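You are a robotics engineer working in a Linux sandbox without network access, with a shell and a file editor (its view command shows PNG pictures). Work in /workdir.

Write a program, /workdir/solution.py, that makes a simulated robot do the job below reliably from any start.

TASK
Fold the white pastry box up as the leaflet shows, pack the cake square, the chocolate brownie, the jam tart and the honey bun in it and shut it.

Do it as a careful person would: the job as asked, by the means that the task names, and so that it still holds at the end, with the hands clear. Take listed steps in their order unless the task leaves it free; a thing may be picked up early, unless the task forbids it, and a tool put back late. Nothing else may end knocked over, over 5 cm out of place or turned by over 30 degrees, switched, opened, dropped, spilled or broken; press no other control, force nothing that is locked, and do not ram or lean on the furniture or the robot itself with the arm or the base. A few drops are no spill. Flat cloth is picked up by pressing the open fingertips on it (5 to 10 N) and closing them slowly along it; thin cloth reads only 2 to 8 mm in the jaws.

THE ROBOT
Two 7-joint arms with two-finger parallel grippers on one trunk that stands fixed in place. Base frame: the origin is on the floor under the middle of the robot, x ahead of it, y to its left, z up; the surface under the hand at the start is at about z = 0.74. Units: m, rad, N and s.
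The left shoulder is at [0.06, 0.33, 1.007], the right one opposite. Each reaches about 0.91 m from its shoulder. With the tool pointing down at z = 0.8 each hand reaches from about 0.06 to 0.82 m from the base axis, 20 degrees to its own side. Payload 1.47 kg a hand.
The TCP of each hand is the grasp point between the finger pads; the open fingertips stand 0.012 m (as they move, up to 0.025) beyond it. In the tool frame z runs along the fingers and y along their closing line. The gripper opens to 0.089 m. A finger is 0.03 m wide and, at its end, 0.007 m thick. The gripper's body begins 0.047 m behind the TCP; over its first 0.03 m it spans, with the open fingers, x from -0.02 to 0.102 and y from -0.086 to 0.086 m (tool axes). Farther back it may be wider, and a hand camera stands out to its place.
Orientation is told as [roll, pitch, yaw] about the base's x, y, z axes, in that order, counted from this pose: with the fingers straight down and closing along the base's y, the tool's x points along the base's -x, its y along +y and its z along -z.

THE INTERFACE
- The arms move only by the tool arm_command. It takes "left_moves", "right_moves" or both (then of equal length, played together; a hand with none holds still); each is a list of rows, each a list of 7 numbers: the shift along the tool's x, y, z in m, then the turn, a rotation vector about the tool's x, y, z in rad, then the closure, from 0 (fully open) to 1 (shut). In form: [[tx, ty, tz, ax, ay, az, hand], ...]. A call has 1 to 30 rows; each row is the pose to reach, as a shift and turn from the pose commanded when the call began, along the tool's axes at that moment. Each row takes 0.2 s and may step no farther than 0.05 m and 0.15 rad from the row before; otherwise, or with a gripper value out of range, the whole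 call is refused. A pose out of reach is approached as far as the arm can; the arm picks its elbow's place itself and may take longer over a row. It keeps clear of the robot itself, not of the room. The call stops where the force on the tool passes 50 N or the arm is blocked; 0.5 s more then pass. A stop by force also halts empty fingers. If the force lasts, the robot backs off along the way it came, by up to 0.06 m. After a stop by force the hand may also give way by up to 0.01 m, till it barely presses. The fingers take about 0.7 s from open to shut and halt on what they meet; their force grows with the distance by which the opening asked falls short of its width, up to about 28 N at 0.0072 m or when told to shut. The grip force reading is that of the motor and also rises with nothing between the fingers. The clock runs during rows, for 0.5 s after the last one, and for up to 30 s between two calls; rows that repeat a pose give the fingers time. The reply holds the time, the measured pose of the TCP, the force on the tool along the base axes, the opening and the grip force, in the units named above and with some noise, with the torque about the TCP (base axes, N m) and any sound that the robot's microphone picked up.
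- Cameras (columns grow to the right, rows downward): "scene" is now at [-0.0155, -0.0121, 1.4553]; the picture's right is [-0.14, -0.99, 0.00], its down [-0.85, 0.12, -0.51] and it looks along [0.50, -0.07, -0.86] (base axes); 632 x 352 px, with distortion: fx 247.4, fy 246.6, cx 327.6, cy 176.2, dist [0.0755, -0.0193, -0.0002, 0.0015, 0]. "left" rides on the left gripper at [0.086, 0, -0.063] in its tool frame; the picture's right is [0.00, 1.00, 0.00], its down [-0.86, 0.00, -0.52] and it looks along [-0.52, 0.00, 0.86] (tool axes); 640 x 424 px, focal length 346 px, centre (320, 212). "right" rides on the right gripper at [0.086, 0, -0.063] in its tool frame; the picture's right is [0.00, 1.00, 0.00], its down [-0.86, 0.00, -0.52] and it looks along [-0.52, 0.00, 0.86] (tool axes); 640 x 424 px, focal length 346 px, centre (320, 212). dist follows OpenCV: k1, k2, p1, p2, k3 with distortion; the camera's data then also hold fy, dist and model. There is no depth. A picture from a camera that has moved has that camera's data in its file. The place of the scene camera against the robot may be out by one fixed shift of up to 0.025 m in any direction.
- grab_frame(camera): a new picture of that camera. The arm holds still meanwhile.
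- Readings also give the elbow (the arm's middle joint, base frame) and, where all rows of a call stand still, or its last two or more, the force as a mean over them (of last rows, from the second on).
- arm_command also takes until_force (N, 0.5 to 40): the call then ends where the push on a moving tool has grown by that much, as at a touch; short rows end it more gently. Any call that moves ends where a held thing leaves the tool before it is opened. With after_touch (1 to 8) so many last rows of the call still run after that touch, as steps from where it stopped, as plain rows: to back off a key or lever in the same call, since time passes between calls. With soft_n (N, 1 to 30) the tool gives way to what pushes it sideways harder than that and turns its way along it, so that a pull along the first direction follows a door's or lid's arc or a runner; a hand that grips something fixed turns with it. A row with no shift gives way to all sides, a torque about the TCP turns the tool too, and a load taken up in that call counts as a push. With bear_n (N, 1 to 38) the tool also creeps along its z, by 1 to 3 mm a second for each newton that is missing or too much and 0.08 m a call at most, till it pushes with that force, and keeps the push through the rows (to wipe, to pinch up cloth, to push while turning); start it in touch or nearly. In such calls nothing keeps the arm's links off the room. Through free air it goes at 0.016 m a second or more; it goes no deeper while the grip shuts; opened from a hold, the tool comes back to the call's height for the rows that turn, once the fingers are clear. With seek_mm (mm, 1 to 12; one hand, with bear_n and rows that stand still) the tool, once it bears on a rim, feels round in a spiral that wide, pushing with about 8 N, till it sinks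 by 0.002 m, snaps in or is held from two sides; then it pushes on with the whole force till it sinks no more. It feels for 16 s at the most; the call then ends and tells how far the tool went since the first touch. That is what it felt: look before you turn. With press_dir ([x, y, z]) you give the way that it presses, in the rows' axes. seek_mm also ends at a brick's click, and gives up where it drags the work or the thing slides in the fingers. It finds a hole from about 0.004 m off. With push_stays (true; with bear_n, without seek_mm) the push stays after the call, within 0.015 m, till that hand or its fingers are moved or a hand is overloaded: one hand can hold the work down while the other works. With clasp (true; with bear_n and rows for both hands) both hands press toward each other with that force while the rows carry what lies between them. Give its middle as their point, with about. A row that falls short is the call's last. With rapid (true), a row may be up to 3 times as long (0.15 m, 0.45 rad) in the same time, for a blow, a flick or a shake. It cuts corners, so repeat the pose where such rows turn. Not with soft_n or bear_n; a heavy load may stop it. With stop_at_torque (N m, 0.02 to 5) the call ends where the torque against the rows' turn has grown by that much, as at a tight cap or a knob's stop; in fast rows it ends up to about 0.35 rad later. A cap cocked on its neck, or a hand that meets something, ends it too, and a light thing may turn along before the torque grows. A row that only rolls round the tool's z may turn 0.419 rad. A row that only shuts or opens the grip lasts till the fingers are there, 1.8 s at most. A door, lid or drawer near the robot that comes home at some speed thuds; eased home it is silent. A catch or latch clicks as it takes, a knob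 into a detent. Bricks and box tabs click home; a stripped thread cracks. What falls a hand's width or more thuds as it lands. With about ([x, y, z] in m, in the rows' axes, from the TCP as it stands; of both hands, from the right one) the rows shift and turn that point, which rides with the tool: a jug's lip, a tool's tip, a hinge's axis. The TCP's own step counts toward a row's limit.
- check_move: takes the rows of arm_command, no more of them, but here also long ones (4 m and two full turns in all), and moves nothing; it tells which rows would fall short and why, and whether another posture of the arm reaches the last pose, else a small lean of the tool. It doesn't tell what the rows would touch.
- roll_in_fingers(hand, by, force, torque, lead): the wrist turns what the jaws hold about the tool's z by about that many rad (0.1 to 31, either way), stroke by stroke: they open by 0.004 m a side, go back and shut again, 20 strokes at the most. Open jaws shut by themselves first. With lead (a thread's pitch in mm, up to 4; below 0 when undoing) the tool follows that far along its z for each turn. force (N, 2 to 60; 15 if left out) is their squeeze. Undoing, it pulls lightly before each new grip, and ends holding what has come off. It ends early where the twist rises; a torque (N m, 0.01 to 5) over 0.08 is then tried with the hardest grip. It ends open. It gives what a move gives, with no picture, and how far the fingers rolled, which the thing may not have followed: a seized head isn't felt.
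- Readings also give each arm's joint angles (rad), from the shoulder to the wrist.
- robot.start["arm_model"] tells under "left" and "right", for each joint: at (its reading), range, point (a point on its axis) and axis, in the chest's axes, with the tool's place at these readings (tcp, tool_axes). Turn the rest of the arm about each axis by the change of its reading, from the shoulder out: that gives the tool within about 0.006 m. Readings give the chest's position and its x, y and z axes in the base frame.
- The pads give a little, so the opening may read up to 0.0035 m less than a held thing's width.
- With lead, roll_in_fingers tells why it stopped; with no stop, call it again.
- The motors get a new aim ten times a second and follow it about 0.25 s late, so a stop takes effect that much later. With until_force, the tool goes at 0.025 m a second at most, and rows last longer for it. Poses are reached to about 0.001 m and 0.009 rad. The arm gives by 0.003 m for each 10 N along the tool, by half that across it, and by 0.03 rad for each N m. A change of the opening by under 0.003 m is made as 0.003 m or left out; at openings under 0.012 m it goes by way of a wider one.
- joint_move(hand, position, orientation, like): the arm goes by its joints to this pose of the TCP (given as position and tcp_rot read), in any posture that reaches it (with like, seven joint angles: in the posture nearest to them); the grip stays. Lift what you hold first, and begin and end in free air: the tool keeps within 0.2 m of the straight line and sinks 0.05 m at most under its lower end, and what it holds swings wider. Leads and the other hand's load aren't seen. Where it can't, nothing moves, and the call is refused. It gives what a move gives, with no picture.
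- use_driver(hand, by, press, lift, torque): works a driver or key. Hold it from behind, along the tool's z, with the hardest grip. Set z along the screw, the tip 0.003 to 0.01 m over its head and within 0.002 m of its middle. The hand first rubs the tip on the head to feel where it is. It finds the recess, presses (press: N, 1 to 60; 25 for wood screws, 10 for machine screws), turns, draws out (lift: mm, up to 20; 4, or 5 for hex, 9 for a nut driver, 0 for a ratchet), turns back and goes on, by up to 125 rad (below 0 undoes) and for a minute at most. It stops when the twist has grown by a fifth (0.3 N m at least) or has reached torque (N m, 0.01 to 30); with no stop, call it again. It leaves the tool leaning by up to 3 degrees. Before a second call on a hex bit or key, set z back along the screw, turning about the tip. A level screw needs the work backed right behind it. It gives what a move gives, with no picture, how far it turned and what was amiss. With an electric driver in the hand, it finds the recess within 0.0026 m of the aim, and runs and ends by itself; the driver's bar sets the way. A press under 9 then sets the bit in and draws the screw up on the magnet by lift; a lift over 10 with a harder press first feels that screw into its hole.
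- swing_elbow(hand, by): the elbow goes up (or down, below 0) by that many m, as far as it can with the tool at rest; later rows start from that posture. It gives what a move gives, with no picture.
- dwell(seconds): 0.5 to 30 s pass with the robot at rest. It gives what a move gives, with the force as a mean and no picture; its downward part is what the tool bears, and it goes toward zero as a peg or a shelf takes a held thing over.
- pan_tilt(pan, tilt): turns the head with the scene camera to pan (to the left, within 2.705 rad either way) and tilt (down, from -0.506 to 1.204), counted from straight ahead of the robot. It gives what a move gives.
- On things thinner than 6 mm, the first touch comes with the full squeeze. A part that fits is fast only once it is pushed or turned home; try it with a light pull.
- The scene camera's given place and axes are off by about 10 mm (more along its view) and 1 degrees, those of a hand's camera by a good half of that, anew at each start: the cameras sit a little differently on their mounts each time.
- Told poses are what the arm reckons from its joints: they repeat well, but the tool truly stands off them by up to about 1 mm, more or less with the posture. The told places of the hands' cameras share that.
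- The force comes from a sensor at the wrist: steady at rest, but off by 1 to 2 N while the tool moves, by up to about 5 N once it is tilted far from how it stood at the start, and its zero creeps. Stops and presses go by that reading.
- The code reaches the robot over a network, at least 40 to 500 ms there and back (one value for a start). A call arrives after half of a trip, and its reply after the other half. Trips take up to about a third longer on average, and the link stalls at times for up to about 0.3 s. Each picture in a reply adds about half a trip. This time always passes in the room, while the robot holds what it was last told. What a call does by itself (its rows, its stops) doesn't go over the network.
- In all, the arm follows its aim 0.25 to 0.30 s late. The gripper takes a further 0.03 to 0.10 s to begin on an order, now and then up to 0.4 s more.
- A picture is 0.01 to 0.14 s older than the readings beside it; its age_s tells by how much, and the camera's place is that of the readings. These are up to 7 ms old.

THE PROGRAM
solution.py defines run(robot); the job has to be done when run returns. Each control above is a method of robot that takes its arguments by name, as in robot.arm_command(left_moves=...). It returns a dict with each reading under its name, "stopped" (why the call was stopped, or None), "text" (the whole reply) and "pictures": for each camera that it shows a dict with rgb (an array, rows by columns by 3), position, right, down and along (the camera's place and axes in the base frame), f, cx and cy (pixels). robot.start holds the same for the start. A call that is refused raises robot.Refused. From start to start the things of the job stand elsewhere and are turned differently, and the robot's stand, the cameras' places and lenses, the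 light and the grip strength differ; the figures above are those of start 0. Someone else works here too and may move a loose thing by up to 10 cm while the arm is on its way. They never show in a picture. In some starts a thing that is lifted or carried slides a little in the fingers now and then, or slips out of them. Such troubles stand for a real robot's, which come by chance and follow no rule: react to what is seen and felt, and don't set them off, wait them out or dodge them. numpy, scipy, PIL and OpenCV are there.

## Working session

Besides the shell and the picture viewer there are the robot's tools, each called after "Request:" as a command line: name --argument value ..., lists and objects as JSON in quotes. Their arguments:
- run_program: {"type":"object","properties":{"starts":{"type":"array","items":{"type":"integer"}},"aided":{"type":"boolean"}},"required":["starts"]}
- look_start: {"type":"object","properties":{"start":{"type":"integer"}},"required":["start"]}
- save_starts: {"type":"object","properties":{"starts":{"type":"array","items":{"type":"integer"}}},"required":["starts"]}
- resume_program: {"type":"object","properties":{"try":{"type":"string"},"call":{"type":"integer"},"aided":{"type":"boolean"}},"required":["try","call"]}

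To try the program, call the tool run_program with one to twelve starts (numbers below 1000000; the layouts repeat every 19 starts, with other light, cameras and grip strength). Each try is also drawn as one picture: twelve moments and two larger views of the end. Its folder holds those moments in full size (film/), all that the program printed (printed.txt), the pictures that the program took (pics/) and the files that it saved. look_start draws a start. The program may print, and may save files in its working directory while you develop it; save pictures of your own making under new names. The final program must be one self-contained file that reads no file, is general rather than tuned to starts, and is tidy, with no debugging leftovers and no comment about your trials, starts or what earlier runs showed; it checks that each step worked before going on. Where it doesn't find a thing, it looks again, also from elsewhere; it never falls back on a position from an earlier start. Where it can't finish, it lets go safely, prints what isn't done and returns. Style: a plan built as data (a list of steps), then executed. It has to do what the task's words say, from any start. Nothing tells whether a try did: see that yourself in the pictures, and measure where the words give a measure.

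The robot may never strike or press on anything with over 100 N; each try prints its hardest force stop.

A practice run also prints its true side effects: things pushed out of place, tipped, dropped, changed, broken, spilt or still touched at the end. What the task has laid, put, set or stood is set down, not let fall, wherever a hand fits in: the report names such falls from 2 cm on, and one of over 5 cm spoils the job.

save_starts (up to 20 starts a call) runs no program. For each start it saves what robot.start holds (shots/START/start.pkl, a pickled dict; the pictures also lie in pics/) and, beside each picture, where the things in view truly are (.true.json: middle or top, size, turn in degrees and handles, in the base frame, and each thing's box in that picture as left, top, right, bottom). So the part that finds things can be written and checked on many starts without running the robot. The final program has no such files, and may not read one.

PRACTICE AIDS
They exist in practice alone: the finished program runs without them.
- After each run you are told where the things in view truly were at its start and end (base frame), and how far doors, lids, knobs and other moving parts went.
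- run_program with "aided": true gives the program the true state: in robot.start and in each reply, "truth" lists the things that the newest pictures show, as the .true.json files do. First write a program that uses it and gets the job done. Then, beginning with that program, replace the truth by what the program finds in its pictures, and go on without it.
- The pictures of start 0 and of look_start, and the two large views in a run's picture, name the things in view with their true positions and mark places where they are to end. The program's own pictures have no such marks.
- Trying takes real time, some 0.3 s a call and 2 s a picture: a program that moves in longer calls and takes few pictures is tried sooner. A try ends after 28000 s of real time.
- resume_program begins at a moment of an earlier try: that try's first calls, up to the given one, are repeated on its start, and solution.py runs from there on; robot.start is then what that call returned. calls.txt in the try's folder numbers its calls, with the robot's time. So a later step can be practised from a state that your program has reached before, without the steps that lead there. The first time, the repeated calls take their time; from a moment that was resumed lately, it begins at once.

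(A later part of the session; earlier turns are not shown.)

```bash
cd /workdir && cat src/a_core.py
```

```text
"""Folds the pastry box, packs the four pastries into it and shuts it.

Lengths are in mm, with z counted from the table top; angles are in degrees. In the box's own
frame X points away from the robot and Y from the lid toward the front wall.
"""
import re
from collections import namedtuple

import cv2
import numpy as np
from scipy.ndimage import uniform_filter, uniform_filter1d
from scipy.spatial.transform import Rotation

X, Y, UP = np.eye(3)
TABLE = 740.0 * UP
HANDS = ("left", "right")
OWN_SIDE = {"left": 1, "right": -1}
OPEN = 88.9
DOWN = np.diag([-1.0, 1.0, -1.0])


class Failed(Exception):
    """A step did not have its effect."""


# ---------------------------------------------------------------------------------- geometry

def sin(deg):
    return np.sin(np.radians(deg))


def cos(deg):
    return np.cos(np.radians(deg))


def unit(v):
    return v / np.linalg.norm(v, axis=-1, keepdims=True)


def turn(axis, deg):
    return cv2.Rodrigues(np.radians(deg) * np.asarray(axis, float))[0]


def turn_between(a, b):
    return Rotation.from_matrix(a.T @ b).as_rotvec()


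def axes(along, camera):
    """The tool's axes, from the way its fingers point and the side that its camera is on."""
    z = unit(along)
    x = unit(camera - (camera @ z) * z)
    return np.column_stack([x, np.cross(z, x), z])


def upright(yaw):
    return turn(UP, yaw) @ DOWN


def tip_reach(gap):
    """How far the fingertips stand beyond the TCP at this opening."""
    return np.sqrt(55.0 ** 2 - (35.5 - (OPEN - gap) / 2) ** 2) - 29.8


class Pose:
    """The TCP's place, the tool's axes and the opening asked of the jaws."""

    def __init__(self, p, R, gap):
        self.p, self.R, self.gap = np.array(p, float), R, gap

    def shifted(self, by):
        return Pose(self.p + by, self.R, self.gap)

    def raised(self, by):
        return self.shifted(by * UP)

    def toward(self, other, t):
        R = self.R @ Rotation.from_rotvec(t * turn_between(self.R, other.R)).as_matrix()
        return Pose(self.p + t * (other.p - self.p), R, self.gap + t * (other.gap - self.gap))


class Frame:
    """A place and a heading on the table."""

    def __init__(self, x, y, yaw):
        self.x, self.y, self.yaw = x, y, yaw
        self.origin, self.R = np.array([x, y, 0.0]), turn(UP, yaw)

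    def at(self, p):
        return self.origin + np.asarray(p, float) @ self.R.T

    def local(self, p):
        return (p - self.origin) @ self.R

    def tip(self, p, R, gap=0, ask=None, pad=None, low=False):
        """The pose that brings the fingertips to p when they stand `gap` apart.

        With `pad` it is the tip of the finger on that side, with `low` the tips' lower corner.
        """
        point = np.array([0, 0, tip_reach(gap)])
        if pad is not None:
            point[1] = np.sign(R[:, 1] @ pad) * gap / 2
        if low:
            point[0] = -15 * np.clip(10 * R[2, 0], -1, 1)
        return Pose(self.at(p - R @ point), self.R @ R, gap if ask is None else ask)

    def swung(self, pose, pivot, axis, deg):
        R, centre = turn(self.R @ axis, deg), self.at(pivot)
        return Pose(centre + R @ (pose.p - centre), R @ pose.R, pose.gap)


ROOM = Frame(0, 0, 0)


# -------------------------------------------------------------------------------------- arms

class Arms:
    """Moves the hands through lists of poses and keeps the newest readings."""

    def __init__(self, robot):
        self.robot, self.reply = robot, robot.start
        self.aim = {hand: self.pose(hand) for hand in HANDS}

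    def pose(self, hand):
        R = Rotation.from_euler("xyz", self.reply[hand + "_tcp_rot"]).as_matrix() @ DOWN
        return Pose(1000 * np.array(self.reply[hand + "_position"]) - TABLE, R, self.gap(hand))

    def gap(self, hand):
        return 1000 * self.reply[hand + "_finger_gap"]

    def force(self, hand):
        return np.array(self.reply[hand + "_contact_force"])

    def take_up(self, hand):
        """Counts the next rows from where the hand truly is."""
        pose = self.pose(hand)
        self.aim[hand] = Pose(pose.p, pose.R, self.aim[hand].gap)

    def rows(self, paths, step, twist):
        """Cuts the paths, which run in step with each other, into rows of a legal length."""
        rows = {hand: [] for hand in paths}
        at = self.aim
        for i in range(max(map(len, paths.values()))):
            to = {hand: path[min(i, len(path) - 1)] for hand, path in paths.items()}
            size = max(max(np.linalg.norm(to[hand].p - at[hand].p) / step,
                           np.linalg.norm(turn_between(at[hand].R, to[hand].R)) / twist) for hand in paths)
            count = max(1, int(np.ceil(size - 1e-6)))
            for hand in paths:
                rows[hand] += [at[hand].toward(to[hand], (k + 1) / count) for k in range(count)]
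            at = to
        return rows

    def move(self, step=35, twist=0.12, carrying=False, options=None, **paths):
        rows = self.rows({h: p if isinstance(p, list) else [p] for h, p in paths.items()}, step, twist)
        while any(rows.values()):
            batch = {hand: poses[:30] for hand, poses in rows.items()}
            done = self.send(batch, options or {})
            if self.reply["stopped"] and (carrying or "held thing left" not in self.reply["text"]):
                raise Failed("the arm was stopped: " + str(self.reply["stopped"]))
            if "out of reach" in self.reply["text"]:
                raise Failed("a pose was out of reach")
            rows = {hand: poses[done:] for hand, poses in rows.items()}
            if self.reply["stopped"]:
                rows = self.rows(rows, step, twist)

    def send(self, batch, options):
        """Plays one call's rows and tells how many of them are done."""
        moves = {}
        for hand, poses in batch.items():
            aim = self.aim[hand]
            moves[hand + "_moves"] = [[*map(float, aim.R.T @ (q.p - aim.p) / 1000),
                                       *map(float, turn_between(aim.R, q.R)),
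                                       float(np.clip(1 - q.gap / OPEN, 0, 1))] for q in poses]
        self.reply = self.robot.arm_command(**moves, **options)
        stop = re.search(r"stopped in row (\d+)", self.reply["text"])
        for hand, poses in batch.items():
            done = int(stop.group(1)) - 1 if stop else len(poses)
            self.aim[hand] = poses[min(done, len(poses) - 1)]
            if self.reply["stopped"] or options or "out of reach" in self.reply["text"]:
                self.take_up(hand)
        return done

    def travel(self, **goals):
        """Goes through free air, turning each wrist the way round that its range allows."""
        ways = {hand: self.wrist_way(hand, goal) for hand, goal in goals.items()}
        if max(map(len, ways.values())) > 1:
            ways = {hand: way if len(way) > 1 else [self.aim[hand].toward(way[0], t) for t in (1 / 3, 2 / 3, 1)]
                    for hand, way in ways.items()}
        self.move(step=45, twist=0.145, **ways)

    def wrist_way(self, hand, goal):
        def wrist(R):
            yaw = np.degrees(np.arctan2(-R[1, 0] - R[0, 1], R[1, 1] - R[0, 0]))
            return (OWN_SIDE[hand] * yaw + 45) % 360 - 45

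        aim = self.aim[hand]
        first, last = wrist(aim.R), wrist(goal.R)
        if abs(last - first) < 120:
            return [goal]
        return [Pose(aim.p + t * (goal.p - aim.p), upright(OWN_SIDE[hand] * (first + t * (last - first))),
                     aim.gap + t * (goal.gap - aim.gap)) for t in (1 / 3, 2 / 3)] + [goal]

    def bear(self, hand, force, rows=5, stays=True):
        """Presses straight down; with `stays` the push lasts while the other hand works."""
        aim = self.aim[hand]
        options = {"bear_n": force, "press_dir": [float(v) for v in aim.R.T @ -UP], "push_stays": stays}
        self.move(options=options, **{hand: [aim] * rows})

    def ease_off(self, hand, by=100):
        self.move(**{hand: self.aim[hand].raised(by)})
        self.take_up(hand)
```

```bash
cd /workdir && cat src/c_job.py
```

```text
# ------------------------------------------------------------------------ what the robot knows

def slanted(hand, lean=0, out=X):
    """Fingers down and closing along X, camera on top; the body leans to the hand's own side and toward `out`."""
    own = OWN_SIDE[hand] * Y
    return axes(-cos(25) * (cos(lean) * UP + sin(lean) * out) - sin(25) * own, -own)


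def crosswise(lean=0, camera=X):
    """Fingers down and closing along Y; the body leans toward the front wall's side."""
    return axes(-cos(lean) * UP - sin(lean) * Y, camera)


def viewpoint(frame, p, R, distance):
    """The pose from which a hand's camera looks at p."""
    eye = np.array([86, 0, -63]) + distance * np.array([-0.5185, 0, 0.855])
    return Pose(frame.at(p - R @ eye), frame.R @ R, OPEN)


class Job:
    """The robot, and all that it has seen so far."""

    def __init__(self, robot):
        self.robot, self.arms = robot, Arms(robot)
        self.state = {panel.name: 0.0 for panel in PANELS[1:]}
        self.edge = self.back = None
        self.places, self.packed = {}, {}

    @property
    def box(self):
        return Frame(self.state["x"], self.state["y"], self.state["yaw"])

    def view(self, camera):
        picture = self.robot.grab_frame(camera=camera)["pictures"][camera]
        return View(camera, picture, [self.arms.pose(hand) for hand in HANDS])

    def look_down(self, shift=(0, 0), higher=0):
        """Pictures from above: the left hand's of the tray, the right hand's of its back and the lid."""
        over = Frame(max(self.box.x + shift[0], 330), self.box.y + shift[1], 0)
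        lid_top = max(0, 212 * sin(self.state["back wall"]))
        self.arms.travel(left=viewpoint(over, (0, 70, 0), slanted("left"), 300 + higher),
                         right=viewpoint(over, (10, -140, 0), slanted("right"), 300 + higher + min(lid_top, 110)))
        return [self.view(hand) for hand in HANDS]

    def measure(self, folds=()):
        """Finds the box and all its folds anew; those named may have gone anywhere."""
        for shift, higher in (((0, 0), 0), ((30, 30), 50), ((-20, -30), 90)):
            if self.fit(self.look_down(shift, higher), folds):
                return
        raise Failed("the box is not to be made out")

    def fit(self, views, folds):
        leeway = {panel.name: 8 if panel.name in folds else 3 for panel in PANELS[1:]}
        leeway.update(x=6, y=6, yaw=3)
        best = (0, None)
        for spread, yaw_spread, pitch in ((16, 4, 4), (126, 27, 9)):
            state = search_place(views[0], self.state, (spread, spread), yaw_spread, pitch)
            state = refine(views, state, {name: leeway[name] for name in ("x", "y", "yaw")}, (8, 4))
            for name in folds:
                state = search_fold(views, state, name, np.arange(-4, 125, 4.0))
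            state = refine(views, state, leeway)
            found, expected = support(views, state)
            best = max(best, (found / max(expected, 100), state), key=lambda b: b[0])
            if best[0] > 0.7:
                break
        if best[0] > 0.5:
            self.state = best[1]
        return best[0] > 0.5


# ------------------------------------------------------------------------------ getting ready

def find_blank(job):
    """Finds the blank roughly, with the head's camera."""
    job.state.update(x=420.0, y=-150.0, yaw=0.0)
    for attempt in range(3):
        view = job.view("scene")
        state = search_place(view, job.state, (190, 260), 45, 10)
        state = refine([view], state, {"x": 20, "y": 20, "yaw": 5, ("scene", "along"): 25}, (4, 3, 2))
        found, expected = support([view], state)
        if found > 0.5 * max(expected, 200):
            job.state = state
            return
        job.arms.travel(left=Pose((400, 300, 330), upright(0), OPEN), right=Pose((330, -480, 400), upright(0), OPEN))
        job.robot.pan_tilt(pan=-0.35 * attempt, tilt=1.0)
    raise Failed("no blank is in sight")


def survey(job):
    """Looks at the blank from three sides, which tells how the hands' cameras sit, and at the table round it."""
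    find_blank(job)
    over, views = Frame(np.clip(job.box.x - 30, 340, 440), job.box.y, 0), []
    for yaw in (270, 180, 90):
        job.arms.travel(**{hand: viewpoint(over, (0, y, 0), slanted(hand) if yaw == 90 else upright(OWN_SIDE[hand] * yaw), 330)
                           for hand, y in (("left", 60), ("right", -170))})
        views += [job.view(hand) for hand in HANDS]
    leeway = {(hand, part): 0.7 if i < 3 else 6 for hand in HANDS for i, part in enumerate(MOUNT)}
    state = search_place(views[-2], job.state, (126, 126), 18, 9)
    state = refine(views, state, {"x": 10, "y": 10, "yaw": 3, **leeway}, (18, 14, 10, 7, 5, 3, 3, 2))
    if min(found / max(expected, 50) for found, expected in (support([view], state) for view in views)) < 0.55:
        raise Failed("the pictures of the blank do not agree")
    job.state, box = state, Frame(state["x"], state["y"], 0)
    job.edge, seen = find_wood_edge(views[2:], state, np.arange(170, box.x - 60), box.y + np.arange(-150, 250, 8), True)
    if seen < 0.1:
        raise Failed("the table's front edge is not in sight")
    leaflet, seen = find_wood_edge(views[4:], state, box.x + np.arange(110, 330), box.y + np.arange(-200, 100, 8), False)
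    job.back = leaflet.x if seen > 0.25 else box.x + 135


def list_pastries(job, wanted=PASTRIES):
    """Looks over the table beside the box until these pastries are found."""
    missing = list(wanted)
    for x, y in ((170, 300), (120, 420), (300, 380), (150, 180), (150, 20)):
        job.arms.travel(left=viewpoint(ROOM, (job.edge.x + x, job.box.y + y, 0), slanted("left"), 400))
        view = job.view("left")
        for pastry in list(missing):
            place = find_pastry(view, job.state, pastry, np.arange(job.edge.x + 10, 720, 2), np.arange(-450, 480, 2))
            if place:
                job.places[pastry.name] = place
                missing.remove(pastry)
        if not missing:
            return
    raise Failed("not in sight: " + ", ".join(pastry.name for pastry in missing))


OVERHANG = 16


def way_to(start, goal, t):
    """The blank's place on its way; it moves sideways first, which takes it away from the pastries."""
    sideways = 1 - (1 - t) ** 3 if goal.y < start.y else t
    return Frame(start.x + t * (goal.x - start.x), start.y + sideways * (goal.y - start.y),
                 start.yaw + t * (goal.yaw - start.yaw))


def folding_place(job):
    """At the table's edge, and as far to the right as it takes to keep the flaps off the pastries."""
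    def room(frame, margin):
        places = np.abs([frame.local(place.origin) for place in job.places.values()])
        return min(np.hypot(*np.maximum(places[:, :2] - half, 0).T).min() for half in ((80, 192), (131 + margin, 142 + margin)))

    def merit(y):
        goal = Frame(*job.edge.at((131 - OVERHANG, y - job.edge.y, 0))[:2], job.edge.yaw)
        on_the_way = min(room(way_to(job.box, goal, t), 0) for t in np.linspace(0.2, 1, 9))
        return min(room(goal, 15), on_the_way + 5, 42) - 0.01 * abs(y - job.box.y), goal

    nearest = np.clip(job.box.y, -290, -60)
    return max(map(merit, np.arange(nearest, max(nearest - 120, -295), -5)), key=lambda m: m[0])[1]


def drag_to_edge(job):
    """Slides the blank under two fingertips till its near side stands out over the table's edge."""
    goal, arms = folding_place(job), job.arms
    for _ in range(4):
        start = job.box
        off = goal.local(start.origin)
        if abs(off[0]) < 2.5 and abs(off[1]) < 10 and abs(start.yaw - goal.yaw) < 1.5:
            return
        beyond = Frame(*(start.origin + 1.2 * (goal.origin - start.origin))[:2], start.yaw + 1.2 * (goal.yaw - start.yaw))
        frames = [way_to(start, beyond, t) for t in np.linspace(0, 1, 6)]

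        def tips(*stops):
            return {hand: [frame.tip((10, y, z), upright(90 * OWN_SIDE[hand])) for frame, z in stops]
                    for hand, y in (("left", 65), ("right", -220))}

        arms.travel(**{hand: path[0] for hand, path in tips((start, 100)).items()})
        arms.move(step=30, **tips((start, 12), (start, 4), *((frame, -2) for frame in frames),
                                  (beyond, -2), (beyond, 10), (beyond, 100)))
        job.state.update(x=goal.x, y=goal.y, yaw=goal.yaw)
        job.measure()
    raise Failed("the blank does not come to the table's edge")


# ----------------------------------------------------------------------------- sides and ears

FRONT_HINGE = np.array([0, 86.6, CARD / 2])
BACK_HINGE = np.array([0, -86.5, CARD / 2])
END = {"far": X, "near": -X}


def hold_down(job, hand, xy, R, force=20):
    """Pins the card to the table with shut fingertips, till the hand is moved again."""
    job.arms.travel(**{hand: job.box.tip((*xy, 100), R, low=True)})
    job.arms.move(**{hand: [job.box.tip((*xy, z), R, low=True) for z in (20, 6)]})
    job.arms.bear(hand, force)


def stand_by(job, hand):
    job.arms.travel(**{hand: job.box.tip((30, 260, 170) if hand == "left" else (60, -230, 200), slanted(hand))})


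def check_pinch(job, hand, what):
    if not 1.2 < job.arms.gap(hand) < 16:
        raise Failed(what + " is not between the fingers")


def raise_near_side(job):
    """Lifts the overhanging edge against the pinned far side, which creases that one, then bends the near side over."""
    box, arms = job.box, job.arms

    def under(angle, bite, lean=12, gap=80, depth=9):
        R = slanted("left", lean, -X)
        edge = np.array([81.5, 30, 0]) + (212.5 - bite) * (sin(angle) * UP - cos(angle) * X)
        return box.tip(edge + depth * (sin(lean) * X - cos(lean) * UP), R, gap, pad=-X)

    def pinch(angle, lean, r=24, gap=3, ask=0):
        hinge = np.array([83.5, 30, CARD / 2]) + 163 * (sin(angle) * UP - cos(angle) * X)
        return box.tip(hinge + r * (cos(lean) * UP - sin(lean) * X), slanted("left", lean, -X), gap, ask)

    arms.travel(left=under(0, -6).raised(100))
    hold_down(job, "right", (106, -25), slanted("right", 14))
    arms.move(left=[under(0, -6).raised(20), under(0, -6), under(0, -6), under(0, 0), under(0, 4), under(0, 5), under(8, 6),
                    under(16, 7, gap=70), under(25, 8, gap=60), under(35, 8, gap=50), under(45, 8, 15, 40),
                    under(55, 7, 18, 30, 12), under(63, 5, 22, 24, 20)])
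    arms.move(left=[pinch(63, 24, gap=12, ask=12)] + [pinch(63, 24)] * 3)
    check_pinch(job, "left", "the near side")
    pin = arms.aim["right"]
    arms.move(left=[pinch(*a) for a in ((50, 20), (38, 15), (25, 10), (12, 5), (0, 0), (0, -10))],
              right=[pin.raised(z) for z in (1, 6, 24, 66, 106)] + [pin.shifted(box.R @ (-16, -165, 136))])
    arms.take_up("right")
    arms.move(left=[pinch(0, -48)] * 8)
    arms.move(left=[pinch(0, 10)] + [pinch(0, 10, r, gap, gap) for r, gap in ((24, 30), (24, 40), (24, 40), (100, 40))])


def sweep_side(job, end, hand):
    """Hooks a side's raised edge and sweeps it well past upright, as it springs back by half."""
    box, arms, out = job.box, job.arms, END[end]
    other = "left" if hand == "right" else "right"
    hinge = 81.5 * out + 45 * OWN_SIDE[hand] * Y + CARD / 2 * UP
    first = job.state[end + " side"]
    depth = min(12, 49.5 * sin(first) - 8)

    def outside(angle, r):
        return hinge + r * (cos(angle) * out + sin(angle) * UP) + CARD / 2 * (sin(angle) * out - cos(angle) * UP)

    def hook(angle, bite, lean, gap):
        p = outside(angle, 49.5 - bite) - depth * (sin(lean) * out + cos(lean) * UP)
        return box.tip(p, slanted(hand, lean, out), gap, pad=out)

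    def face(angle, gap=28):
        return box.tip(outside(angle, 41.5), slanted(hand), gap, pad=out, low=True)

    angles = np.linspace(first, max(first, 80), 5)
    over = [face(angle) for angle in np.linspace(100, 152, 5)]
    arms.travel(**{hand: hook(first, -8, 18, 50).raised(80)})
    hold_down(job, other, (-30 * out[0], -78 * OWN_SIDE[hand]), slanted(other))
    arms.move(step=20, **{hand: [hook(first, -8, 18, 50).raised(20)] + [hook(first, -8, 18, 50)] * 2
                          + [hook(angle, 4, lean, gap) for angle, lean, gap in zip(angles, (18, 18, 15, 10, 5), (50, 45, 40, 35, 30))]
                          + over + over[-1:] * 8})
    arms.move(step=20, **{hand: over[::-1] + [face(75, 35), face(75, 35).raised(70)]})
    arms.ease_off(other)


def fold_ear(job, end, way, hand):
    """Pushes an ear round with shut fingers, then squeezes it flat on its side so that it stays square."""
    box, arms, R, sx, z = job.box, job.arms, slanted(hand), END[end][0], 25
    shaft = (50 - z) / -R[2, 2]
    outline = np.array([R @ (15 * a, b * half, -back) for a in (-1, 1) for b in (-1, 1)
                        for back, half in ((0, 4), (shaft, 11))])[:, :2]
    lead = -(outline[:, 1] * way).min()

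    def push(angle, off=0):
        along, normal = np.array([-sx * sin(angle), way * cos(angle)]), np.array([sx * cos(angle), way * sin(angle)])
        depth = outline @ normal
        touch = np.average(outline, axis=0, weights=np.exp((depth.min() - depth) / 2))
        p = np.array([85 * sx, 83.2 * way]) + (38 - touch @ along) * along + (CARD / 2 + off - depth.min()) * normal
        return box.tip((*p, z), R)

    def astride(x, beyond, gap, ask=None):
        return box.tip((sx * x, way * (83.2 + beyond + lead), z), R, gap, ask)

    arms.travel(**{hand: push(10, 32).raised(60)})
    arms.move(step=20, **{hand: [push(10, 32)] + [push(angle) for angle in np.linspace(10, 115, 7)]
                          + [astride(50, 15, 0), astride(52, 42, 0)]})
    arms.move(step=20, **{hand: [astride(68, 42, 30)] + [astride(85, 42, 58)] * 2
                          + [astride(85, -28, 58), astride(84, -33, 40), astride(83, -36, 20)] + [astride(82, -36, 6, 0)] * 3})
    arms.move(step=30, **{hand: [astride(84, -33, 40)] + [astride(85, -28, 58)] * 2
                          + [astride(85, 20, 58), astride(85, 20, 58).raised(60)]})


def fold_near_back_ear(job):
    hold_down(job, "right", (45, -235), slanted("right"))
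    fold_ear(job, "near", -1, "left")
    job.arms.ease_off("right")


def fold_far_back_ear(job):
    hold_down(job, "left", (0, 55), slanted("left"))
    fold_ear(job, "far", -1, "right")
    job.arms.ease_off("left")


def fold_front_ear(job, end):
    job.arms.travel(left=job.box.tip((100 * END[end][0], 170, 110), slanted("left")))
    hold_down(job, "right", (0, -55), axes(-UP, -Y))
    fold_ear(job, end, 1, "left")
    job.arms.ease_off("right")


# ------------------------------------------------------------------------ front and back walls

def spoke(angle):
    return cos(angle) * Y + sin(angle) * UP


def pitch_tray(job, grip, hinge, angles):
    """Takes the tray by its far side and tips it over a hinge, which the table then creases."""
    box, arms = job.box, job.arms
    arms.travel(right=grip(40, 40).raised(65))
    arms.move(right=[grip(40, 40), grip(15, 15)] + [grip(3, 0)] * 3)
    check_pinch(job, "right", "the far side")
    tipped = [box.swung(grip(3, 0), hinge, X, angle).raised(1) for angle in (0, *angles)]
    arms.move(right=tipped[1:] + tipped[-1:] * 2)
    arms.move(right=tipped[-2::-1] + [grip(30, 30), grip(40, 40), grip(40, 40), grip(40, 40).raised(68)])


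def crease_front_wall(job):
    def grip(gap, ask):
        return job.box.tip((82.3, 50, 23.5), slanted("right", 2), gap, ask)

    stand_by(job, "left")
    pitch_tray(job, grip, FRONT_HINGE, (-8, -16, -24, -32, -42))


def crease_back_wall(job):
    def grip(gap, ask):
        return job.box.tip((81.5, 5, 24), axes(-spoke(45), -Y), gap, ask)

    job.arms.travel(left=job.box.tip((-40, 330, 200), slanted("left")))
    pitch_tray(job, grip, BACK_HINGE, (15, 30, 45, 60, 75, 90, 96))


def raise_front_wall(job):
    """Hooks the front flap up, pinches it at the wall's top and bends the inner wall inward."""
    box, arms, first = job.box, job.arms, job.state["front wall"]

    def hook(angle, bite, lean, gap, depth=12):
        R = crosswise(lean)
        return box.tip(FRONT_HINGE + (102 - bite) * spoke(angle) + depth * R[:, 2], R, gap, pad=Y)

    def pinch(wall, inner, gap=3, ask=0, r=-1):
        return box.tip(FRONT_HINGE + 49.2 * spoke(wall) + r * spoke(inner), crosswise(90 - inner), gap, ask)

    start = hook(first, -9, 22, 50)
    arms.travel(left=start.raised(80))
    hold_down(job, "right", (0, -40), axes(-UP, -Y), 22)
    lift = [(25, 3, 22, 50), (35, 3, 22, 45), (45, 3, 25, 40), (55, 4, 25, 35, 14), (65, 4, 22, 26, 22)]
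    arms.move(step=20, left=[start.raised(20), start, start, hook(first, 3, 22, 50)] + [hook(*a) for a in lift if a[0] > first]
              + [pinch(75, 72, 20, 20, 20), pinch(82, 80, 14, 14), pinch(82, 82, 12, 12)] + [pinch(82, 82)] * 3)
    check_pinch(job, "left", "the front wall")
    arms.move(left=[pinch(96, 96)] * 3)
    arms.ease_off("right", 80)
    arms.move(right=box.tip((60, -230, 150), axes(-UP, -Y)))
    arms.move(left=[pinch(70, 96), pinch(50, 100), pinch(42, 120)] + [pinch(36, 140)] * 3)
    arms.move(left=[pinch(48, 115), pinch(50, 100), pinch(50, 100, 30, 30)] + [pinch(50, 100, 40, 40)] * 2
              + [pinch(50, 100, 40, 40, 90)])


def brace_sides(job):
    """Stands the right fingertips on both back ears and draws them together, which holds the sides upright."""
    def ear_top(end, t):
        side = job.state[end + " side"] + t * (92 - job.state[end + " side"])
        up, inward = cos(side) * END[end] + sin(side) * UP, cos(side) * UP - sin(side) * END[end]
        return 81.5 * END[end] - 82.3 * Y + CARD / 2 * UP + 40.5 * up + 51 * inward

    def on_ears(t, higher):
        far, near = ear_top("far", t), ear_top("near", t)
        return job.box.tip((far + near) / 2 + higher * UP, axes(np.cross(Y, far - near), -Y), min(88.5, far[0] - near[0]))

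    job.arms.travel(right=on_ears(0, 50))
    job.arms.move(step=10, right=[on_ears(0, 10), on_ears(0, 1)] + [on_ears(t, -1) for t in (0, 0.2, 0.4, 0.6, 0.8, 1, 1)])
    job.arms.bear("right", 13)


def roll_inner_wall(job):
    """Stands the front wall up, rolls the inner wall over the ears and rocks its tabs home into their slots."""
    box, arms = job.box, job.arms

    def outer(wall, r, lean, gap=74):
        return box.tip(FRONT_HINGE + r * spoke(wall) + CARD / 2 * spoke(wall - 90), crosswise(lean), gap, pad=Y)

    def inner(angle, lean=0):
        top = min(88, angle - 90 if angle < 160 else 70 + 0.4 * (angle - 160))
        p = FRONT_HINGE + 49.2 * UP + 6.6 * spoke(90 + top) + 39 * spoke(angle) + CARD / 2 * spoke(angle - 90)
        return box.tip(p, crosswise(lean), (87 - p[1]) / cos(lean), pad=-Y)

    def rock(lean, y, z=17, ask=0, gap=16):
        return box.tip((0, y, z), crosswise(lean), gap, ask)

    ready = outer(30, 50, 40)
    arms.travel(left=ready.shifted(box.R @ (0, 20, 80)))
    arms.move(left=[ready.shifted(box.R @ (0, 20, 0)), ready])
    brace_sides(job)
    arms.move(step=20, left=[outer(55, 46, 42), outer(65, 45, 45), outer(78, 44, 52)] + [outer(93, 43, 60)] * 2)
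    arms.move(step=20, left=[outer(93, 43, 60, 58), inner(141, 48), inner(170, 22), inner(195), inner(210)] + [inner(225)] * 2)
    for path in ([inner(235), inner(243), rock(0, 75), rock(0, 75)],
                 [rock(6, 76), rock(12, 77), rock(12, 77)],
                 [rock(0, 79), rock(-6, 79), rock(-6, 79)],
                 [rock(0, 80), rock(8, 80), rock(8, 80)],
                 [rock(0, 81), rock(-6, 81), rock(0, 81), rock(6, 81), rock(0, 81, 14), rock(0, 81, 14)],
                 [rock(0, 76, 15, 26)] * 3,
                 [rock(0, 83, 11, 20, 10)] + [rock(0, 83, 11, 0, 10)] * 3,
                 [rock(-8, 83, 11, 0, 10)] * 2,
                 [rock(lean, 83, 11, 0, 10) for lean in (0, 4, -8, -8)]):
        arms.move(step=20, left=path)
    arms.move(step=30, left=[rock(0, 83, 11, 26, 10)] * 3 + [rock(0, 83, 75, 26, 10)] + [rock(0, 82, 75, 0, 10)] * 3
              + [rock(0, 82, 60, 0, 10)])
    arms.bear("left", 25, rows=8, stays=False)
    arms.ease_off("left", 80)
    arms.ease_off("right")


# ------------------------------------------------------------------------------------ the lid

FRONT_FOOT = np.array([0, 88.0, 0])
LID_HINGE = np.array([0, -86.5, 50.7])
TILT = 35


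def wall_grip(box, z, gap=9, ask=0):
    return box.tip((0, 83.3, z), crosswise(), gap, ask)


def lid_place(job, y):
    """A place for the lid's work: out from the arms' feet, but short of the leaflet."""
    return Frame(np.clip(job.back - 140, 370, 420), y, 0)


def crease_lid(job):
    """Holds the tray tipped forward, so that the lid stands up, and folds the wings and the flap between the jaws."""
    box, arms = job.box, job.arms
    place = lid_place(job, box.y + 30)

    def held(tilt, higher=1):
        return place.swung(wall_grip(place, 17), FRONT_FOOT, X, -tilt).raised(higher)

    def lid_axes(tilt, wall):
        along, inside = spoke(180 - tilt - wall), spoke(90 - tilt - wall)
        return FRONT_FOOT + turn(X, -tilt) @ (BACK_HINGE - FRONT_FOOT) + 49.2 * along, along, inside

    def wing(end, angle, r=27, l=122, slant=20, gap=3, ask=0):
        hinge, along, inside = lid_axes(TILT, 38)
        way = cos(angle) * END[end] + sin(angle) * inside
        return place.tip(hinge + 76.7 * END[end] + r * way + l * along, axes(-cos(slant) * along - sin(slant) * way, way), gap, ask)

    def flap(tilt, wall, angle, r=14, gap=3, ask=0):
        hinge, along, inside = lid_axes(tilt, wall)
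        way = cos(angle) * along + sin(angle) * inside
        return place.tip(hinge + 162.8 * along + r * way, axes(-way, -X), gap, ask)

    arms.travel(left=wall_grip(box, 90, 40, 40), right=box.tip((60, -200, 330), axes(-UP, -Y)))
    arms.move(left=[wall_grip(box, 17, 40, 40), wall_grip(box, 17, 20, 20)] + [wall_grip(box, 17)] * 3)
    check_pinch(job, "left", "the front wall")
    job.state.update(x=place.x, y=place.y, yaw=place.yaw)
    arms.move(left=[held(tilt) for tilt in (0, 12, 24, TILT, TILT)])
    arms.bear("left", 12, rows=6)
    for end in END:
        arms.travel(right=wing(end, 0, 35, 228, 5, 80, 80))
        arms.move(right=[wing(end, 0, 40, 180, 20, 80, 80)] + [wing(end, 0, gap=gap, ask=gap) for gap in (80, 50, 20)]
                  + [wing(end, 0)] * 3)
        check_pinch(job, "right", "the " + end + " wing")
        arms.move(right=[wing(end, angle) for angle in (15, 30, 45, 60, 75, 90, 105, 122, 122, 122)])
        arms.move(right=[wing(end, angle) for angle in (95, 75, 64)] + [wing(end, 64, gap=30, ask=30)] * 3
                  + [wing(end, 64, 45, 180, 20, 30, 30), wing(end, 64, 45, 228, 10, 30, 30)])
    arms.travel(right=flap(TILT, 38, 0, 65, 88, 88))
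    arms.move(right=[flap(TILT, 38, 0, 14, gap, gap) for gap in (88, 50, 20)] + [flap(TILT, 38, 0)] * 3)
    check_pinch(job, "right", "the flap")
    shares = np.linspace(0, 1, 7)[1:]
    arms.move(left=[held(TILT * (1 - t), 0.5) for t in shares], right=[flap(TILT * (1 - t), 38 - 23 * t, 70 * t) for t in shares])
    arms.take_up("left")
    arms.move(right=[flap(0, 15, angle) for angle in (90, 110, 125, 125, 125)])
    arms.move(right=[flap(0, 20, 95), flap(0, 27, 70)]
              + [flap(0, 27, 66, r, gap, gap) for r, gap in ((14, 30), (14, 40), (14, 40), (90, 40))])
    arms.move(left=[wall_grip(place, 17, 30, 30)] * 3 + [wall_grip(place, 110, 30, 30)])


def square_wings(job, ends=tuple(END)):
    """Pins the lid on the table and presses each wing flat on it, after which the wing stands square."""
    box, arms, wall = job.box, job.arms, job.state["back wall"]

    def on_lid(angle, off=0):
        return box.tip(BACK_HINGE + 72 * spoke(180 - angle) + off * spoke(90 - angle) + CARD / 2 * UP, crosswise(25), low=True)

    def at_wing(end, angle, off=0, higher=0):
        out = 76.7 + 30 * cos(angle) + 8 * sin(angle) + off
        return box.tip(out * END[end] - 255 * Y + (CARD / 2 * (1 - cos(angle)) + 30 * sin(angle) + higher) * UP,
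                       slanted("right"), low=True)

    pinning = [on_lid(wall + 8, 10)] + [on_lid(angle) for angle in np.linspace(wall + 3, 2, 4)]
    arms.travel(left=pinning[0].raised(60), right=box.tip((110, -280, 190), slanted("right")))
    arms.move(left=pinning)
    arms.bear("left", 20)
    for end in ends:
        first = job.state[end + " wing"] - 3
        arms.travel(right=at_wing(end, first, 28).raised(70))
        arms.move(step=20, right=[at_wing(end, first, 28), at_wing(end, first)]
                  + [at_wing(end, angle) for angle in (80, 100, 120, 135, 150, 162, 172) if angle > first]
                  + [at_wing(end, 172, higher=-4)] * 4)
        arms.move(step=20, right=[at_wing(end, angle) for angle in (160, 140, 120, 100, 85)]
                  + [at_wing(end, 80, 15), at_wing(end, 80, 15).raised(70)])
    arms.move(right=box.tip((0, -280, 220), slanted("right")))
    arms.move(left=pinning[::-1] + [pinning[0].raised(70)])
    arms.take_up("left")


def slide_to_middle(job):
    """Draws the packed box to where both hands have room for the lid."""
    box, arms, place = job.box, job.arms, lid_place(job, max(job.box.y, 0))
    arms.travel(left=wall_grip(box, 100, 24, 24))
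    arms.move(left=[wall_grip(box, 33, 24, 24)] + [wall_grip(box, 33)] * 3)
    check_pinch(job, "left", "the front wall")
    job.state.update(x=place.x, y=place.y, yaw=place.yaw)
    arms.move(step=30, left=[wall_grip(place, 33.5)] * 3)
    arms.move(left=[wall_grip(place, 33, 24, 24)] * 3 + [wall_grip(place, 100, 24, 24)])


def shut_lid(job):
    """The right hand lifts the lid and cradles its hinge between open fingers; the left tucks the flap in."""
    box, arms = job.box, job.arms

    def front(y, z, lean=55):
        return box.tip((0, y, z), crosswise(lean))

    def under_lid(angle, lean, off=0):
        p = BACK_HINGE + 212 * spoke(180 - angle) - 25 * spoke(90 + lean) - (18 + off) * spoke(lean)
        return box.tip(p, crosswise(-lean, -X))

    def on_lid(angle, r, lean, gap):
        return box.tip(BACK_HINGE + r * spoke(180 - angle) + 5 * spoke(270 - angle), crosswise(-lean, -X), gap, pad=Y)

    def cradle(off, z, lean):
        return box.tip((0, -88 - off, z), crosswise(-lean, -X), 85, pad=-Y)

    def lid_at(slope, lean):
        rise = (85 * cos(lean) - CARD / 2) * sin(slope) / cos(slope) + CARD / 2 / cos(slope)
        return cradle(0, LID_HINGE[2] + rise - 85 * sin(lean), lean)

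    wall = job.state["back wall"]
    arms.travel(left=front(105, 130), right=under_lid(wall - 6, 25, 25).raised(110))
    arms.move(left=[front(105, 38), front(92, 38), front(92, 38)])
    arms.move(step=25, right=[under_lid(wall - 6, 25, 25), under_lid(wall, 25), under_lid(40, 30), under_lid(55, 38), under_lid(70, 45),
                              on_lid(82, 185, 52, 20), on_lid(89, 165, 58, 50)] + [cradle(43, 42, 62)] * 2)
    arms.move(step=15, right=[cradle(20, 42, 62)] + [cradle(0, 42, 62)] * 2)
    arms.move(step=15, right=[cradle(0, 36, 55), cradle(0, 30, 48)] + [lid_at(28, 41)] * 2)
    arms.move(left=[front(120, 45), front(125, 84)])
    arms.move(right=[lid_at(19, 33)] * 3)
    arms.move(step=10, left=[front(100, 84), front(85, 83), front(75, 82), front(71, 82), front(71, 82)])
    arms.move(step=6, left=[front(73, 74), front(75, 64), front(75, 64)], right=[lid_at(15, 30)] + [lid_at(10, 27)] * 2)
    arms.move(step=20, left=[front(105, 68), front(115, 125)])
    arms.move(step=6, right=[lid_at(5, 24)] + [lid_at(1, 22)] * 2)
    arms.move(step=20, left=[front(62, z, 25) for z in (115, 70, 60, 55, 52, 52, 52)])
    arms.move(left=arms.aim["left"].raised(90), right=arms.aim["right"].shifted(box.R @ (0, -30, 100)))


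# ------------------------------------------------------------------------------------ packing

def nearest_heading(place, pastry, wanted):
    return wanted + ((place.yaw - wanted + pastry.period / 2) % pastry.period - pastry.period / 2 if pastry.period else 0)


def pack(job, pastry, spot, heading):
    """Takes a pastry with a light grip and sets it down on its spot in the tray."""
    arms, width = job.arms, pastry.width
    arms.travel(right=Pose((400, -360, 310), upright(-90), OPEN))

    def over(place, z, gap, ask=None):
        return ROOM.tip((place.x, place.y, z), upright(nearest_heading(place, pastry, 70 if pastry.period else 45)), gap, ask)

    for _ in range(4):
        known = job.places[pastry.name]
        arms.travel(left=over(known, 90, width + 24))
        span = np.arange(-130, 131, 2)
        xs = known.x + span
        place = find_pastry(job.view("left"), job.state, pastry, xs[xs > job.edge.x], known.y + span)
        if place is None:
            list_pastries(job, [pastry])
            continue
        job.places[pastry.name] = place
        if np.linalg.norm(place.origin - known.origin) < 12:
            break
    else:
        raise Failed("the " + pastry.name + " is not to be found under the hand")
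    arms.move(left=[over(place, 60, width + 24), over(place, 8, width + 24)] + [over(place, 8, width + 6)] * 2)
    arms.move(left=[over(place, 8, width, width - 4)] * 3)

    def in_tray(z, ask):
        return job.box.tip((*spot, z), upright(heading), width, ask)

    arms.move(carrying=True, left=[over(place, 70, width, width - 4), in_tray(70, width - 4)] + [in_tray(13, width - 4)] * 2)
    arms.move(left=[in_tray(13, width + 6)] * 3 + [in_tray(100, width + 6)])
```

```bash
cd /workdir && cat src/d_plan.py src/dev.py src/dev2.py mk lg; cat src/b2_things.py
```

```text
# ----------------------------------------------------------------------------------- the plan

# folds: for each fold that the step moves, the angle that it should rest at and the least that will do.
Step = namedtuple("Step", "name act args folds", defaults=((), None))

PLAN = [
    Step("find the blank and the table's edge", survey),
    Step("find the pastries", list_pastries),
    Step("slide the blank to the table's edge", drag_to_edge),
    Step("raise the near side", raise_near_side, (), {"near side": (74, 62), "far side": (27, 14)}),
    Step("raise the far side", sweep_side, ("far", "right"), {"far side": (77, 62)}),
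    Step("fold the near back ear in", fold_near_back_ear, (), {"near back ear": (92, 83)}),
    Step("fold the far back ear in", fold_far_back_ear, (), {"far back ear": (92, 83)}),
    Step("fold the far front ear in", fold_front_ear, ("far",), {"far front ear": (92, 83)}),
    Step("fold the near front ear in", fold_front_ear, ("near",), {"near front ear": (92, 83)}),
    Step("crease the front wall", crease_front_wall, (), {"front wall": (18, 10)}),
    Step("raise the front wall", raise_front_wall, (), {"front wall": (44, 33), "wall top": (48, 30)}),
    Step("roll the inner wall over the ears", roll_inner_wall, (),
         {"front wall": (89, 83), "wall top": (88, 60), "inner wall": (91, 60), "far side": (89, 83), "near side": (89, 83)}),
    Step("raise the back wall", crease_back_wall, (), {"back wall": (30, 20)}),
    Step("fold the lid's wings and flap", crease_lid, (), {"far wing": (63, 45), "near wing": (63, 45), "flap": (64, 48)}),
    Step("square the wings", square_wings, (), {"back wall": (24, 12), "far wing": (92, 85), "near wing": (92, 85)}),
    Step("pack the chocolate brownie", pack, (BROWNIE, (-44, -24), 0)),
    Step("pack the honey bun", pack, (BUN, (-20, 42), 90)),
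    Step("pack the jam tart", pack, (TART, (42, 20), 0)),
    Step("pack the cake square", pack, (CAKE, (25, -44), 90)),
    Step("slide the box to the middle", slide_to_middle, (), {}),
    Step("shut the lid", shut_lid, (), {"back wall": (89, 80), "lid": (91, 84), "flap": (86, 0)}),
]


def carry_out(job, step):
    step.act(job, *step.args)
    if step.folds is not None:
        job.state.update({name: usual for name, (usual, _) in step.folds.items()})
        job.measure(step.folds)
        short = [name for name, (_, least) in step.folds.items() if job.state[name] < least]
        if short:
            raise Failed("not folded far enough: " + ", ".join(short))


def run(robot):
    job = Job(robot)
    for i, step in enumerate(PLAN):
        try:
            carry_out(job, step)
        except (Failed, robot.Refused) as trouble:
            print(f"Could not {step.name}: {trouble}. Not done: " + "; ".join(rest.name for rest in PLAN[i:]))
            return

# ---- development overlay
import pickle, time
np.set_printoptions(precision=1, suppress=True, linewidth=200)
TRUTH = {}
SHORT = {'left side':'far side','right side':'near side','left front ear':'far front ear','right front ear':'near front ear','left back ear':'far back ear','right back ear':'near back ear','front wall':'front wall','wall top':'wall top','inner wall':'inner wall','back wall':'back wall','lid':'lid','left lid wing':'far wing','right lid wing':'near wing','lid flap':'flap'}
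def abbr(n): return ''.join(w[0] for w in n.split()) if ' ' in n else n
def log(*a):
    with open('log.txt', 'a') as f: f.write(' '.join(map(str, a)) + '\n')
def true_state(T=None):
    T = TRUTH if T is None else T
    s = {b: T[a]['now'] for a, b in SHORT.items() if a in T}
    if 'white pastry box' in T:
        b = T['white pastry box']; s.update(x=b['centre'][0]*1000, y=b['centre'][1]*1000, yaw=b['yaw'] % 360 - 180, tilt=b['tilt'])
    return s
def fmt(s): return ' '.join(f'{abbr(k)}={v:.0f}' for k, v in s.items() if isinstance(k, str) and (abs(v) > 2.5 or k in ('yaw',)))
def fresh(r): return {x['name'].replace('white pastry box ', ''): x for x in r.get('truth') or []}
class Spy:
    def __init__(s, r, n=0):
        s.r, s.n, s.start, s.tag, s.last = r, n, r.start, '', r.start
        TRUTH.update(fresh(r.start)); s.recent = {}
    def __getattr__(s, k):
        f = getattr(s.r, k)
        if not callable(f) or k == 'Refused': return f
        def g(**a):
            s.n += 1; r = f(**a); TRUTH.update(fresh(r))
            if 'left_tcp_rot' in r: s.last = r
            if k != 'grab_frame': s.recent = {}
            else:
                s.recent.update(fresh(r))
                p = dict(r['pictures'][a['camera']]); p['rgb'] = cv2.imencode('.png', p['rgb'])[1]
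                with open('views.pkl', 'ab') as o:
                    pickle.dump(dict(n=s.n, tag=s.tag, cam=a['camera'], pic=p, truth=fresh(r), all=dict(TRUTH), reply={k: v for k, v in s.last.items() if k not in ('pictures', 'truth')}), o)
            return r
        return g

# ---- development hooks
import sys, traceback, base64
SPY = None
def extra(r):
    skip = ('time', 'left_', 'right_', 'chest', 'head', 'left joints', 'right joints')
    return ' | '.join(l for l in r['text'].split('\n') if not l.startswith(skip))
_send = Arms.send
def send(A, batch, options):
    before = dict(TRUTH); done = _send(A, batch, options); f = sys._getframe(2)
    while f.f_code.co_name in ('travel', 'bear', 'ease_off', 'hold_down'): f = f.f_back
    B = JOB.box if 'x' in JOB.state else ROOM; t = true_state(fresh(A.reply)); o = true_state(before); s = ''
    for h in batch:
        q = A.pose(h); s += f" {h[0].upper()}{B.local(q.p + q.R[:, 2] * tip_reach(A.gap(h))).round().astype(int).tolist()}F{(B.R.T @ A.force(h)).round().astype(int).tolist()}g{A.gap(h):.0f}/{A.reply[h + '_gripper_force']:.0f}".replace(', ', ',')
    ch = ' '.join(f'{abbr(k)}={v:.0f}' for k, v in t.items() if k not in ('x', 'y', 'yaw') and abs(v - o.get(k, 0)) > 1.5)
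    d = f" d{B.local(np.array([t['x'], t['y'], 0]))[:2].round().astype(int).tolist()}{t['yaw'] - B.yaw:+.0f}".replace(', ', ',') if 'x' in t else ''
    log(f'   {SPY.n} {f.f_code.co_name[:12]}:{f.f_lineno - f.f_code.co_firstlineno}{s} {ch}{d} {extra(A.reply)[:200]}')
    return done
Arms.send = send
_measure = Job.measure
def measure(job, folds=()):
    try: _measure(job, folds)
    finally:
        t = true_state(SPY.recent); SPY.recent = {}
        err = {k: job.state[k] - v for k, v in t.items() if k in job.state}
        log('  seen', fmt(job.state), '| true', fmt(t), '| err', ' '.join(f'{abbr(k)}={v:.1f}' for k, v in err.items() if abs(v) > (1.5 if k in ('x', 'y') else 0.9 if k == 'yaw' else 3)))
        if CHEAT and t:
            bad = {k: t[k] for k, v in err.items() if abs(v) > (3.5 if k in ('x', 'y') else 2 if k == 'yaw' else 5)}
            if bad: log('  CHEAT', list(bad)); job.state.update(bad)
Job.measure = measure
_carry_out = carry_out
def carry_out(job, step):
    i = PLAN.index(step)
    if not FROM <= i <= TO: return
    SPY.tag = f'{i}'; log(f'== {i} {step.name} after call {SPY.n} t={SPY.last["time"]}')
    with open('jobs.pkl', 'ab') as o: pickle.dump((SPY.n, i, dict(state=job.state, back=job.back, edge=job.edge and (job.edge.x, job.edge.y, job.edge.yaw), places={k: (v.x, v.y, v.yaw) for k, v in job.places.items()}, aim={h: (a.p, a.R, a.gap) for h, a in job.arms.aim.items()})), o)
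    try: _carry_out(job, step)
    except Exception as e:
        log('FAILED', repr(e), '' if isinstance(e, Failed) else traceback.format_exc()); raise Failed('dev') from None
    if i == 0: log('  edge', job.edge.x, job.edge.yaw, 'back', job.back, fmt(job.state), '| true', fmt(true_state()))
    if i == 1: log('  places', {k[:4]: ((v.origin - np.array(TRUTH[k]['centre']) * 1000)[:2].round() if k in TRUTH else v.origin.round()) for k, v in job.places.items()})
_init = Job.__init__
def init(job, robot):
    global JOB, SPY
    SPY = Spy(robot, AT); _init(job, SPY); JOB = job
    if SAVED:
        d = pickle.loads(base64.b64decode(SAVED)); job.state, job.back = d['state'], d['back']; job.edge = Frame(*d['edge'])
        job.places = {k: Frame(*v) for k, v in d['places'].items()}; job.arms.aim = {h: Pose(*a) for h, a in d['aim'].items()}
Job.__init__ = init
_run = run
def run(robot):
    _run(robot); log('== end', SPY.n, fmt(true_state()))
#!/usr/bin/env python3
# mk [final] | mk dev [from=RUN:STEP] [to=N] [cheat=0/1]
import sys,glob,pickle,base64,py_compile
a=dict(x.split('=') for x in sys.argv[2:]); rd=lambda f:open('/workdir/src/'+f).read()
src=''.join(rd(f) for f in('a_core.py','b_vision.py','b2_things.py','c_job.py','d_plan.py'))
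if sys.argv[1]=='dev':
    at,fr,saved=0,0,''
    if 'from' in a:
        run,step=a['from'].split(':'); d=glob.glob(f'/workdir/runs/{run}*')[0]
        with open(d+'/jobs.pkl','rb') as f:
            while True:
                at,fr,j=pickle.load(f)
                if fr==int(step): break
        saved=base64.b64encode(pickle.dumps(j)).decode(); print('resume',d.split('/')[-1],'call',at)
    src+=rd('dev.py')+f"AT,FROM,TO,CHEAT,SAVED={at},{fr},{a.get('to',99)},{a.get('cheat',1)},'{saved}'\n"+rd('dev2.py')
open('/workdir/solution.py','w').write(src); py_compile.compile('/workdir/solution.py',doraise=True)
#!/bin/bash
# lg : newest run's log
d=$(ls -d /workdir/runs/[0-9]* | tail -1); echo $d; grep -v '  shot' $d/log.txt | sed -E "s/Ls=(89|90) Rs=(89|90) //; s/[LR][fb]e=(89|9[0-3]) //g; s/fw=(89|90) wt=8[78] iw=9[12]//" | cut -c1-${W:-230}

# ------------------------------------------------------------- table, leaflet and pastries

def level_grid(xs, ys, z):
    return np.stack([*np.meshgrid(xs, ys, indexing="ij"), np.full((len(xs), len(ys)), float(z))], axis=-1)


def colours_at(view, grid, state):
    """Log brightness, red over green and green over blue at a grid of points; nan where unseen."""
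    colours = cv2.remap(view.tones, view.project(grid, state).astype(np.float32), None, cv2.INTER_LINEAR)
    colours[~view.shows(grid, state)] = np.nan
    return colours


def find_wood_edge(views, state, xs, ys, wood_beyond):
    """The straight edge across x at which the table's wood begins or ends, and the share of it that is seen."""
    best = (0, None)
    for yaw in np.arange(-12, 12.1, 0.5):
        frame = Frame(0, ys.mean(), yaw)
        grid = frame.at(level_grid(xs, ys - ys.mean(), 0))
        warmth = np.array([colours_at(view, grid, state)[..., 1:].sum(axis=-1) for view in views])
        step = np.nan_to_num(warmth[:, 4:] - warmth[:, :-4]) * (1 if wood_beyond else -1)
        score = np.tanh(step / 0.2).mean(axis=(0, 2))
        top = np.flatnonzero((score > 0.8 * score.max()) & (np.abs(np.arange(len(score)) - score.argmax()) < 5))
        if score.max() > best[0]:
            best = (score.max(), Frame(*frame.at((np.average(xs[2:-2][top], weights=score[top]), 0, 0))[:2], yaw))
    return best[1], best[0]


def block(width, depth, height):
    return np.array([(x * depth / 2, y * width / 2, z) for x in (-1, 1) for y in (-1, 1) for z in (0, height)])


def turned_shape(profile):
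    return np.array([(r * cos(a), r * sin(a), z) for r, z in profile for a in range(0, 360, 10)])


# width lies along the jaws' closing line; period is the turn that leaves the shape as it was (0 if round);
# tones are the least and the greatest brightness, red over green and green over blue against the table's wood.
Pastry = namedtuple("Pastry", "name width period tones corners sharpness")
BROWNIE = Pastry("chocolate brownie", 48, 180, [(-0.8, -0.2, -0.35), (-0.08, 0.0, -0.04)], block(46.5, 40.5, 21.5), 0.52)
BUN = Pastry("honey bun", 51, 0, [(0.0, 0.09, 0.15), (0.6, 0.35, 0.8)], turned_shape([(23, 2), (25.5, 8), (22, 16), (14, 22)]), 0.85)
TART = Pastry("jam tart", 50, 0, [(-0.7, 0.3, -0.8), (0.5, 1.4, -0.1)], turned_shape([(21, 0), (24.6, 21)]), 0.85)
CAKE = Pastry("cake square", 45, 90, [(0.15, -0.15, 0.08), (0.9, 0.04, 0.5)], block(44.5, 44.5, 24), 0.85)
PASTRIES = (BROWNIE, BUN, TART, CAKE)


def wood_tone(view, state):
    tones = colours_at(view, level_grid(np.arange(200, 700, 5), np.arange(-500, 450, 5), 0), state)
    tones = tones[np.isfinite(tones[..., 0])]
    return np.median(tones[np.abs(tones[:, 1] - np.percentile(tones[:, 1], 85) + 0.04) < 0.08], axis=0)


def find_pastry(view, state, pastry, xs, ys, z=0):
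    """The place of a pastry that stands at height z within this grid, or None."""
    tones = colours_at(view, level_grid(xs, ys, z + 19), state) - wood_tone(view, state)
    smooth = uniform_filter(np.nan_to_num(tones), (3, 3, 1))
    amiss = (smooth - np.clip(smooth, *pastry.tones)) / (0.08, 0.03, 0.04)
    alike = np.exp(-0.5 * (amiss ** 2).sum(axis=-1))
    pitch = xs[1] - xs[0]
    sharp = np.nan_to_num(np.tanh((np.linalg.norm(np.gradient(tones, pitch, axis=(0, 1)), axis=(0, 3)) / 0.06) ** 2))
    radius = np.hypot(*np.meshgrid(*[np.arange(-44, 45, pitch)] * 2))

    def mean(image, inner, outer):
        ring = (radius >= inner) & (radius < outer)
        return cv2.filter2D(image, -1, ring / ring.sum(), borderType=cv2.BORDER_CONSTANT)

    core = mean(alike, 0, 17)
    match = core * (1 - 0.8 * mean(alike, 33, 44)) * mean(sharp, 0, 30)
    match = cv2.GaussianBlur(match, (0, 0), 3 / pitch)
    peaks = np.argwhere((match == cv2.dilate(match, np.ones((9, 9)))) & (core > 0.4) & (match > 0.02))
    for i, j in sorted(peaks, key=lambda peak: -match[tuple(peak)])[:4]:
        place, share = fit_pastry(view, state, pastry, Frame(xs[i], ys[j], 0), z)
        if share > pastry.sharpness:
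            return place
    return None


def fit_pastry(view, state, pastry, place, z=0, in_sight=0.95):
    """Lays the pastry's outline on the picture's edges; gives its place and the share of outline found."""
    slopes = np.stack(np.gradient(cv2.GaussianBlur(view.tones, (0, 0), 1.0) * np.float32((1, 3, 3)), axis=(0, 1))[::-1], axis=-1)

    def best_near(frame, spread, pitch):
        corners = frame.at(pastry.corners) + z * UP
        pixels = view.project(corners, state)
        hull = cv2.convexHull(pixels.astype(np.float32), returnPoints=False).ravel()
        sides = [(a, b, int(np.linalg.norm(pixels[a] - pixels[b]) / 4) + 1) for a, b in zip(hull, np.roll(hull, -1))]
        points = np.array([corners[a] + (corners[b] - corners[a]) * (k + 0.5) / n for a, b, n in sides for k in range(n)])
        normals = np.array([unit((pixels[b] - pixels[a])[::-1] * (1, -1)) for a, b, n in sides for _ in range(n)])
        seen = view.shows(points, state)
        steps = np.arange(-spread, spread + 0.01, pitch)
        shifts = level_grid(steps, steps, 0).reshape(-1, 3)
        at = view.project(points + shifts[:, None], state).astype(np.float32)
        slope = sum(cv2.remap(slopes[..., k], at, None, cv2.INTER_LINEAR) * normals[:, k:k + 1] for k in (0, 1))
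        slope = uniform_filter1d(slope, max(3, len(points) // 12), axis=1, mode="wrap")
        score = (np.tanh(np.linalg.norm(slope, axis=-1) / 0.08) * seen).sum(axis=1) / max(seen.sum(), in_sight * len(seen))
        return score.max(), Frame(*(frame.origin + shifts[score.argmax()])[:2], frame.yaw)

    def best(frames, spread, pitch):
        return max((best_near(frame, spread, pitch) for frame in frames), key=lambda found: found[0])

    _, place = best([Frame(place.x, place.y, yaw) for yaw in range(0, max(pastry.period, 1), 4)], 12, 1.2)
    share, place = best([Frame(place.x, place.y, place.yaw + by) for by in (range(-3, 4) if pastry.period else [0])], 1.5, 0.3)
    return place, share
```

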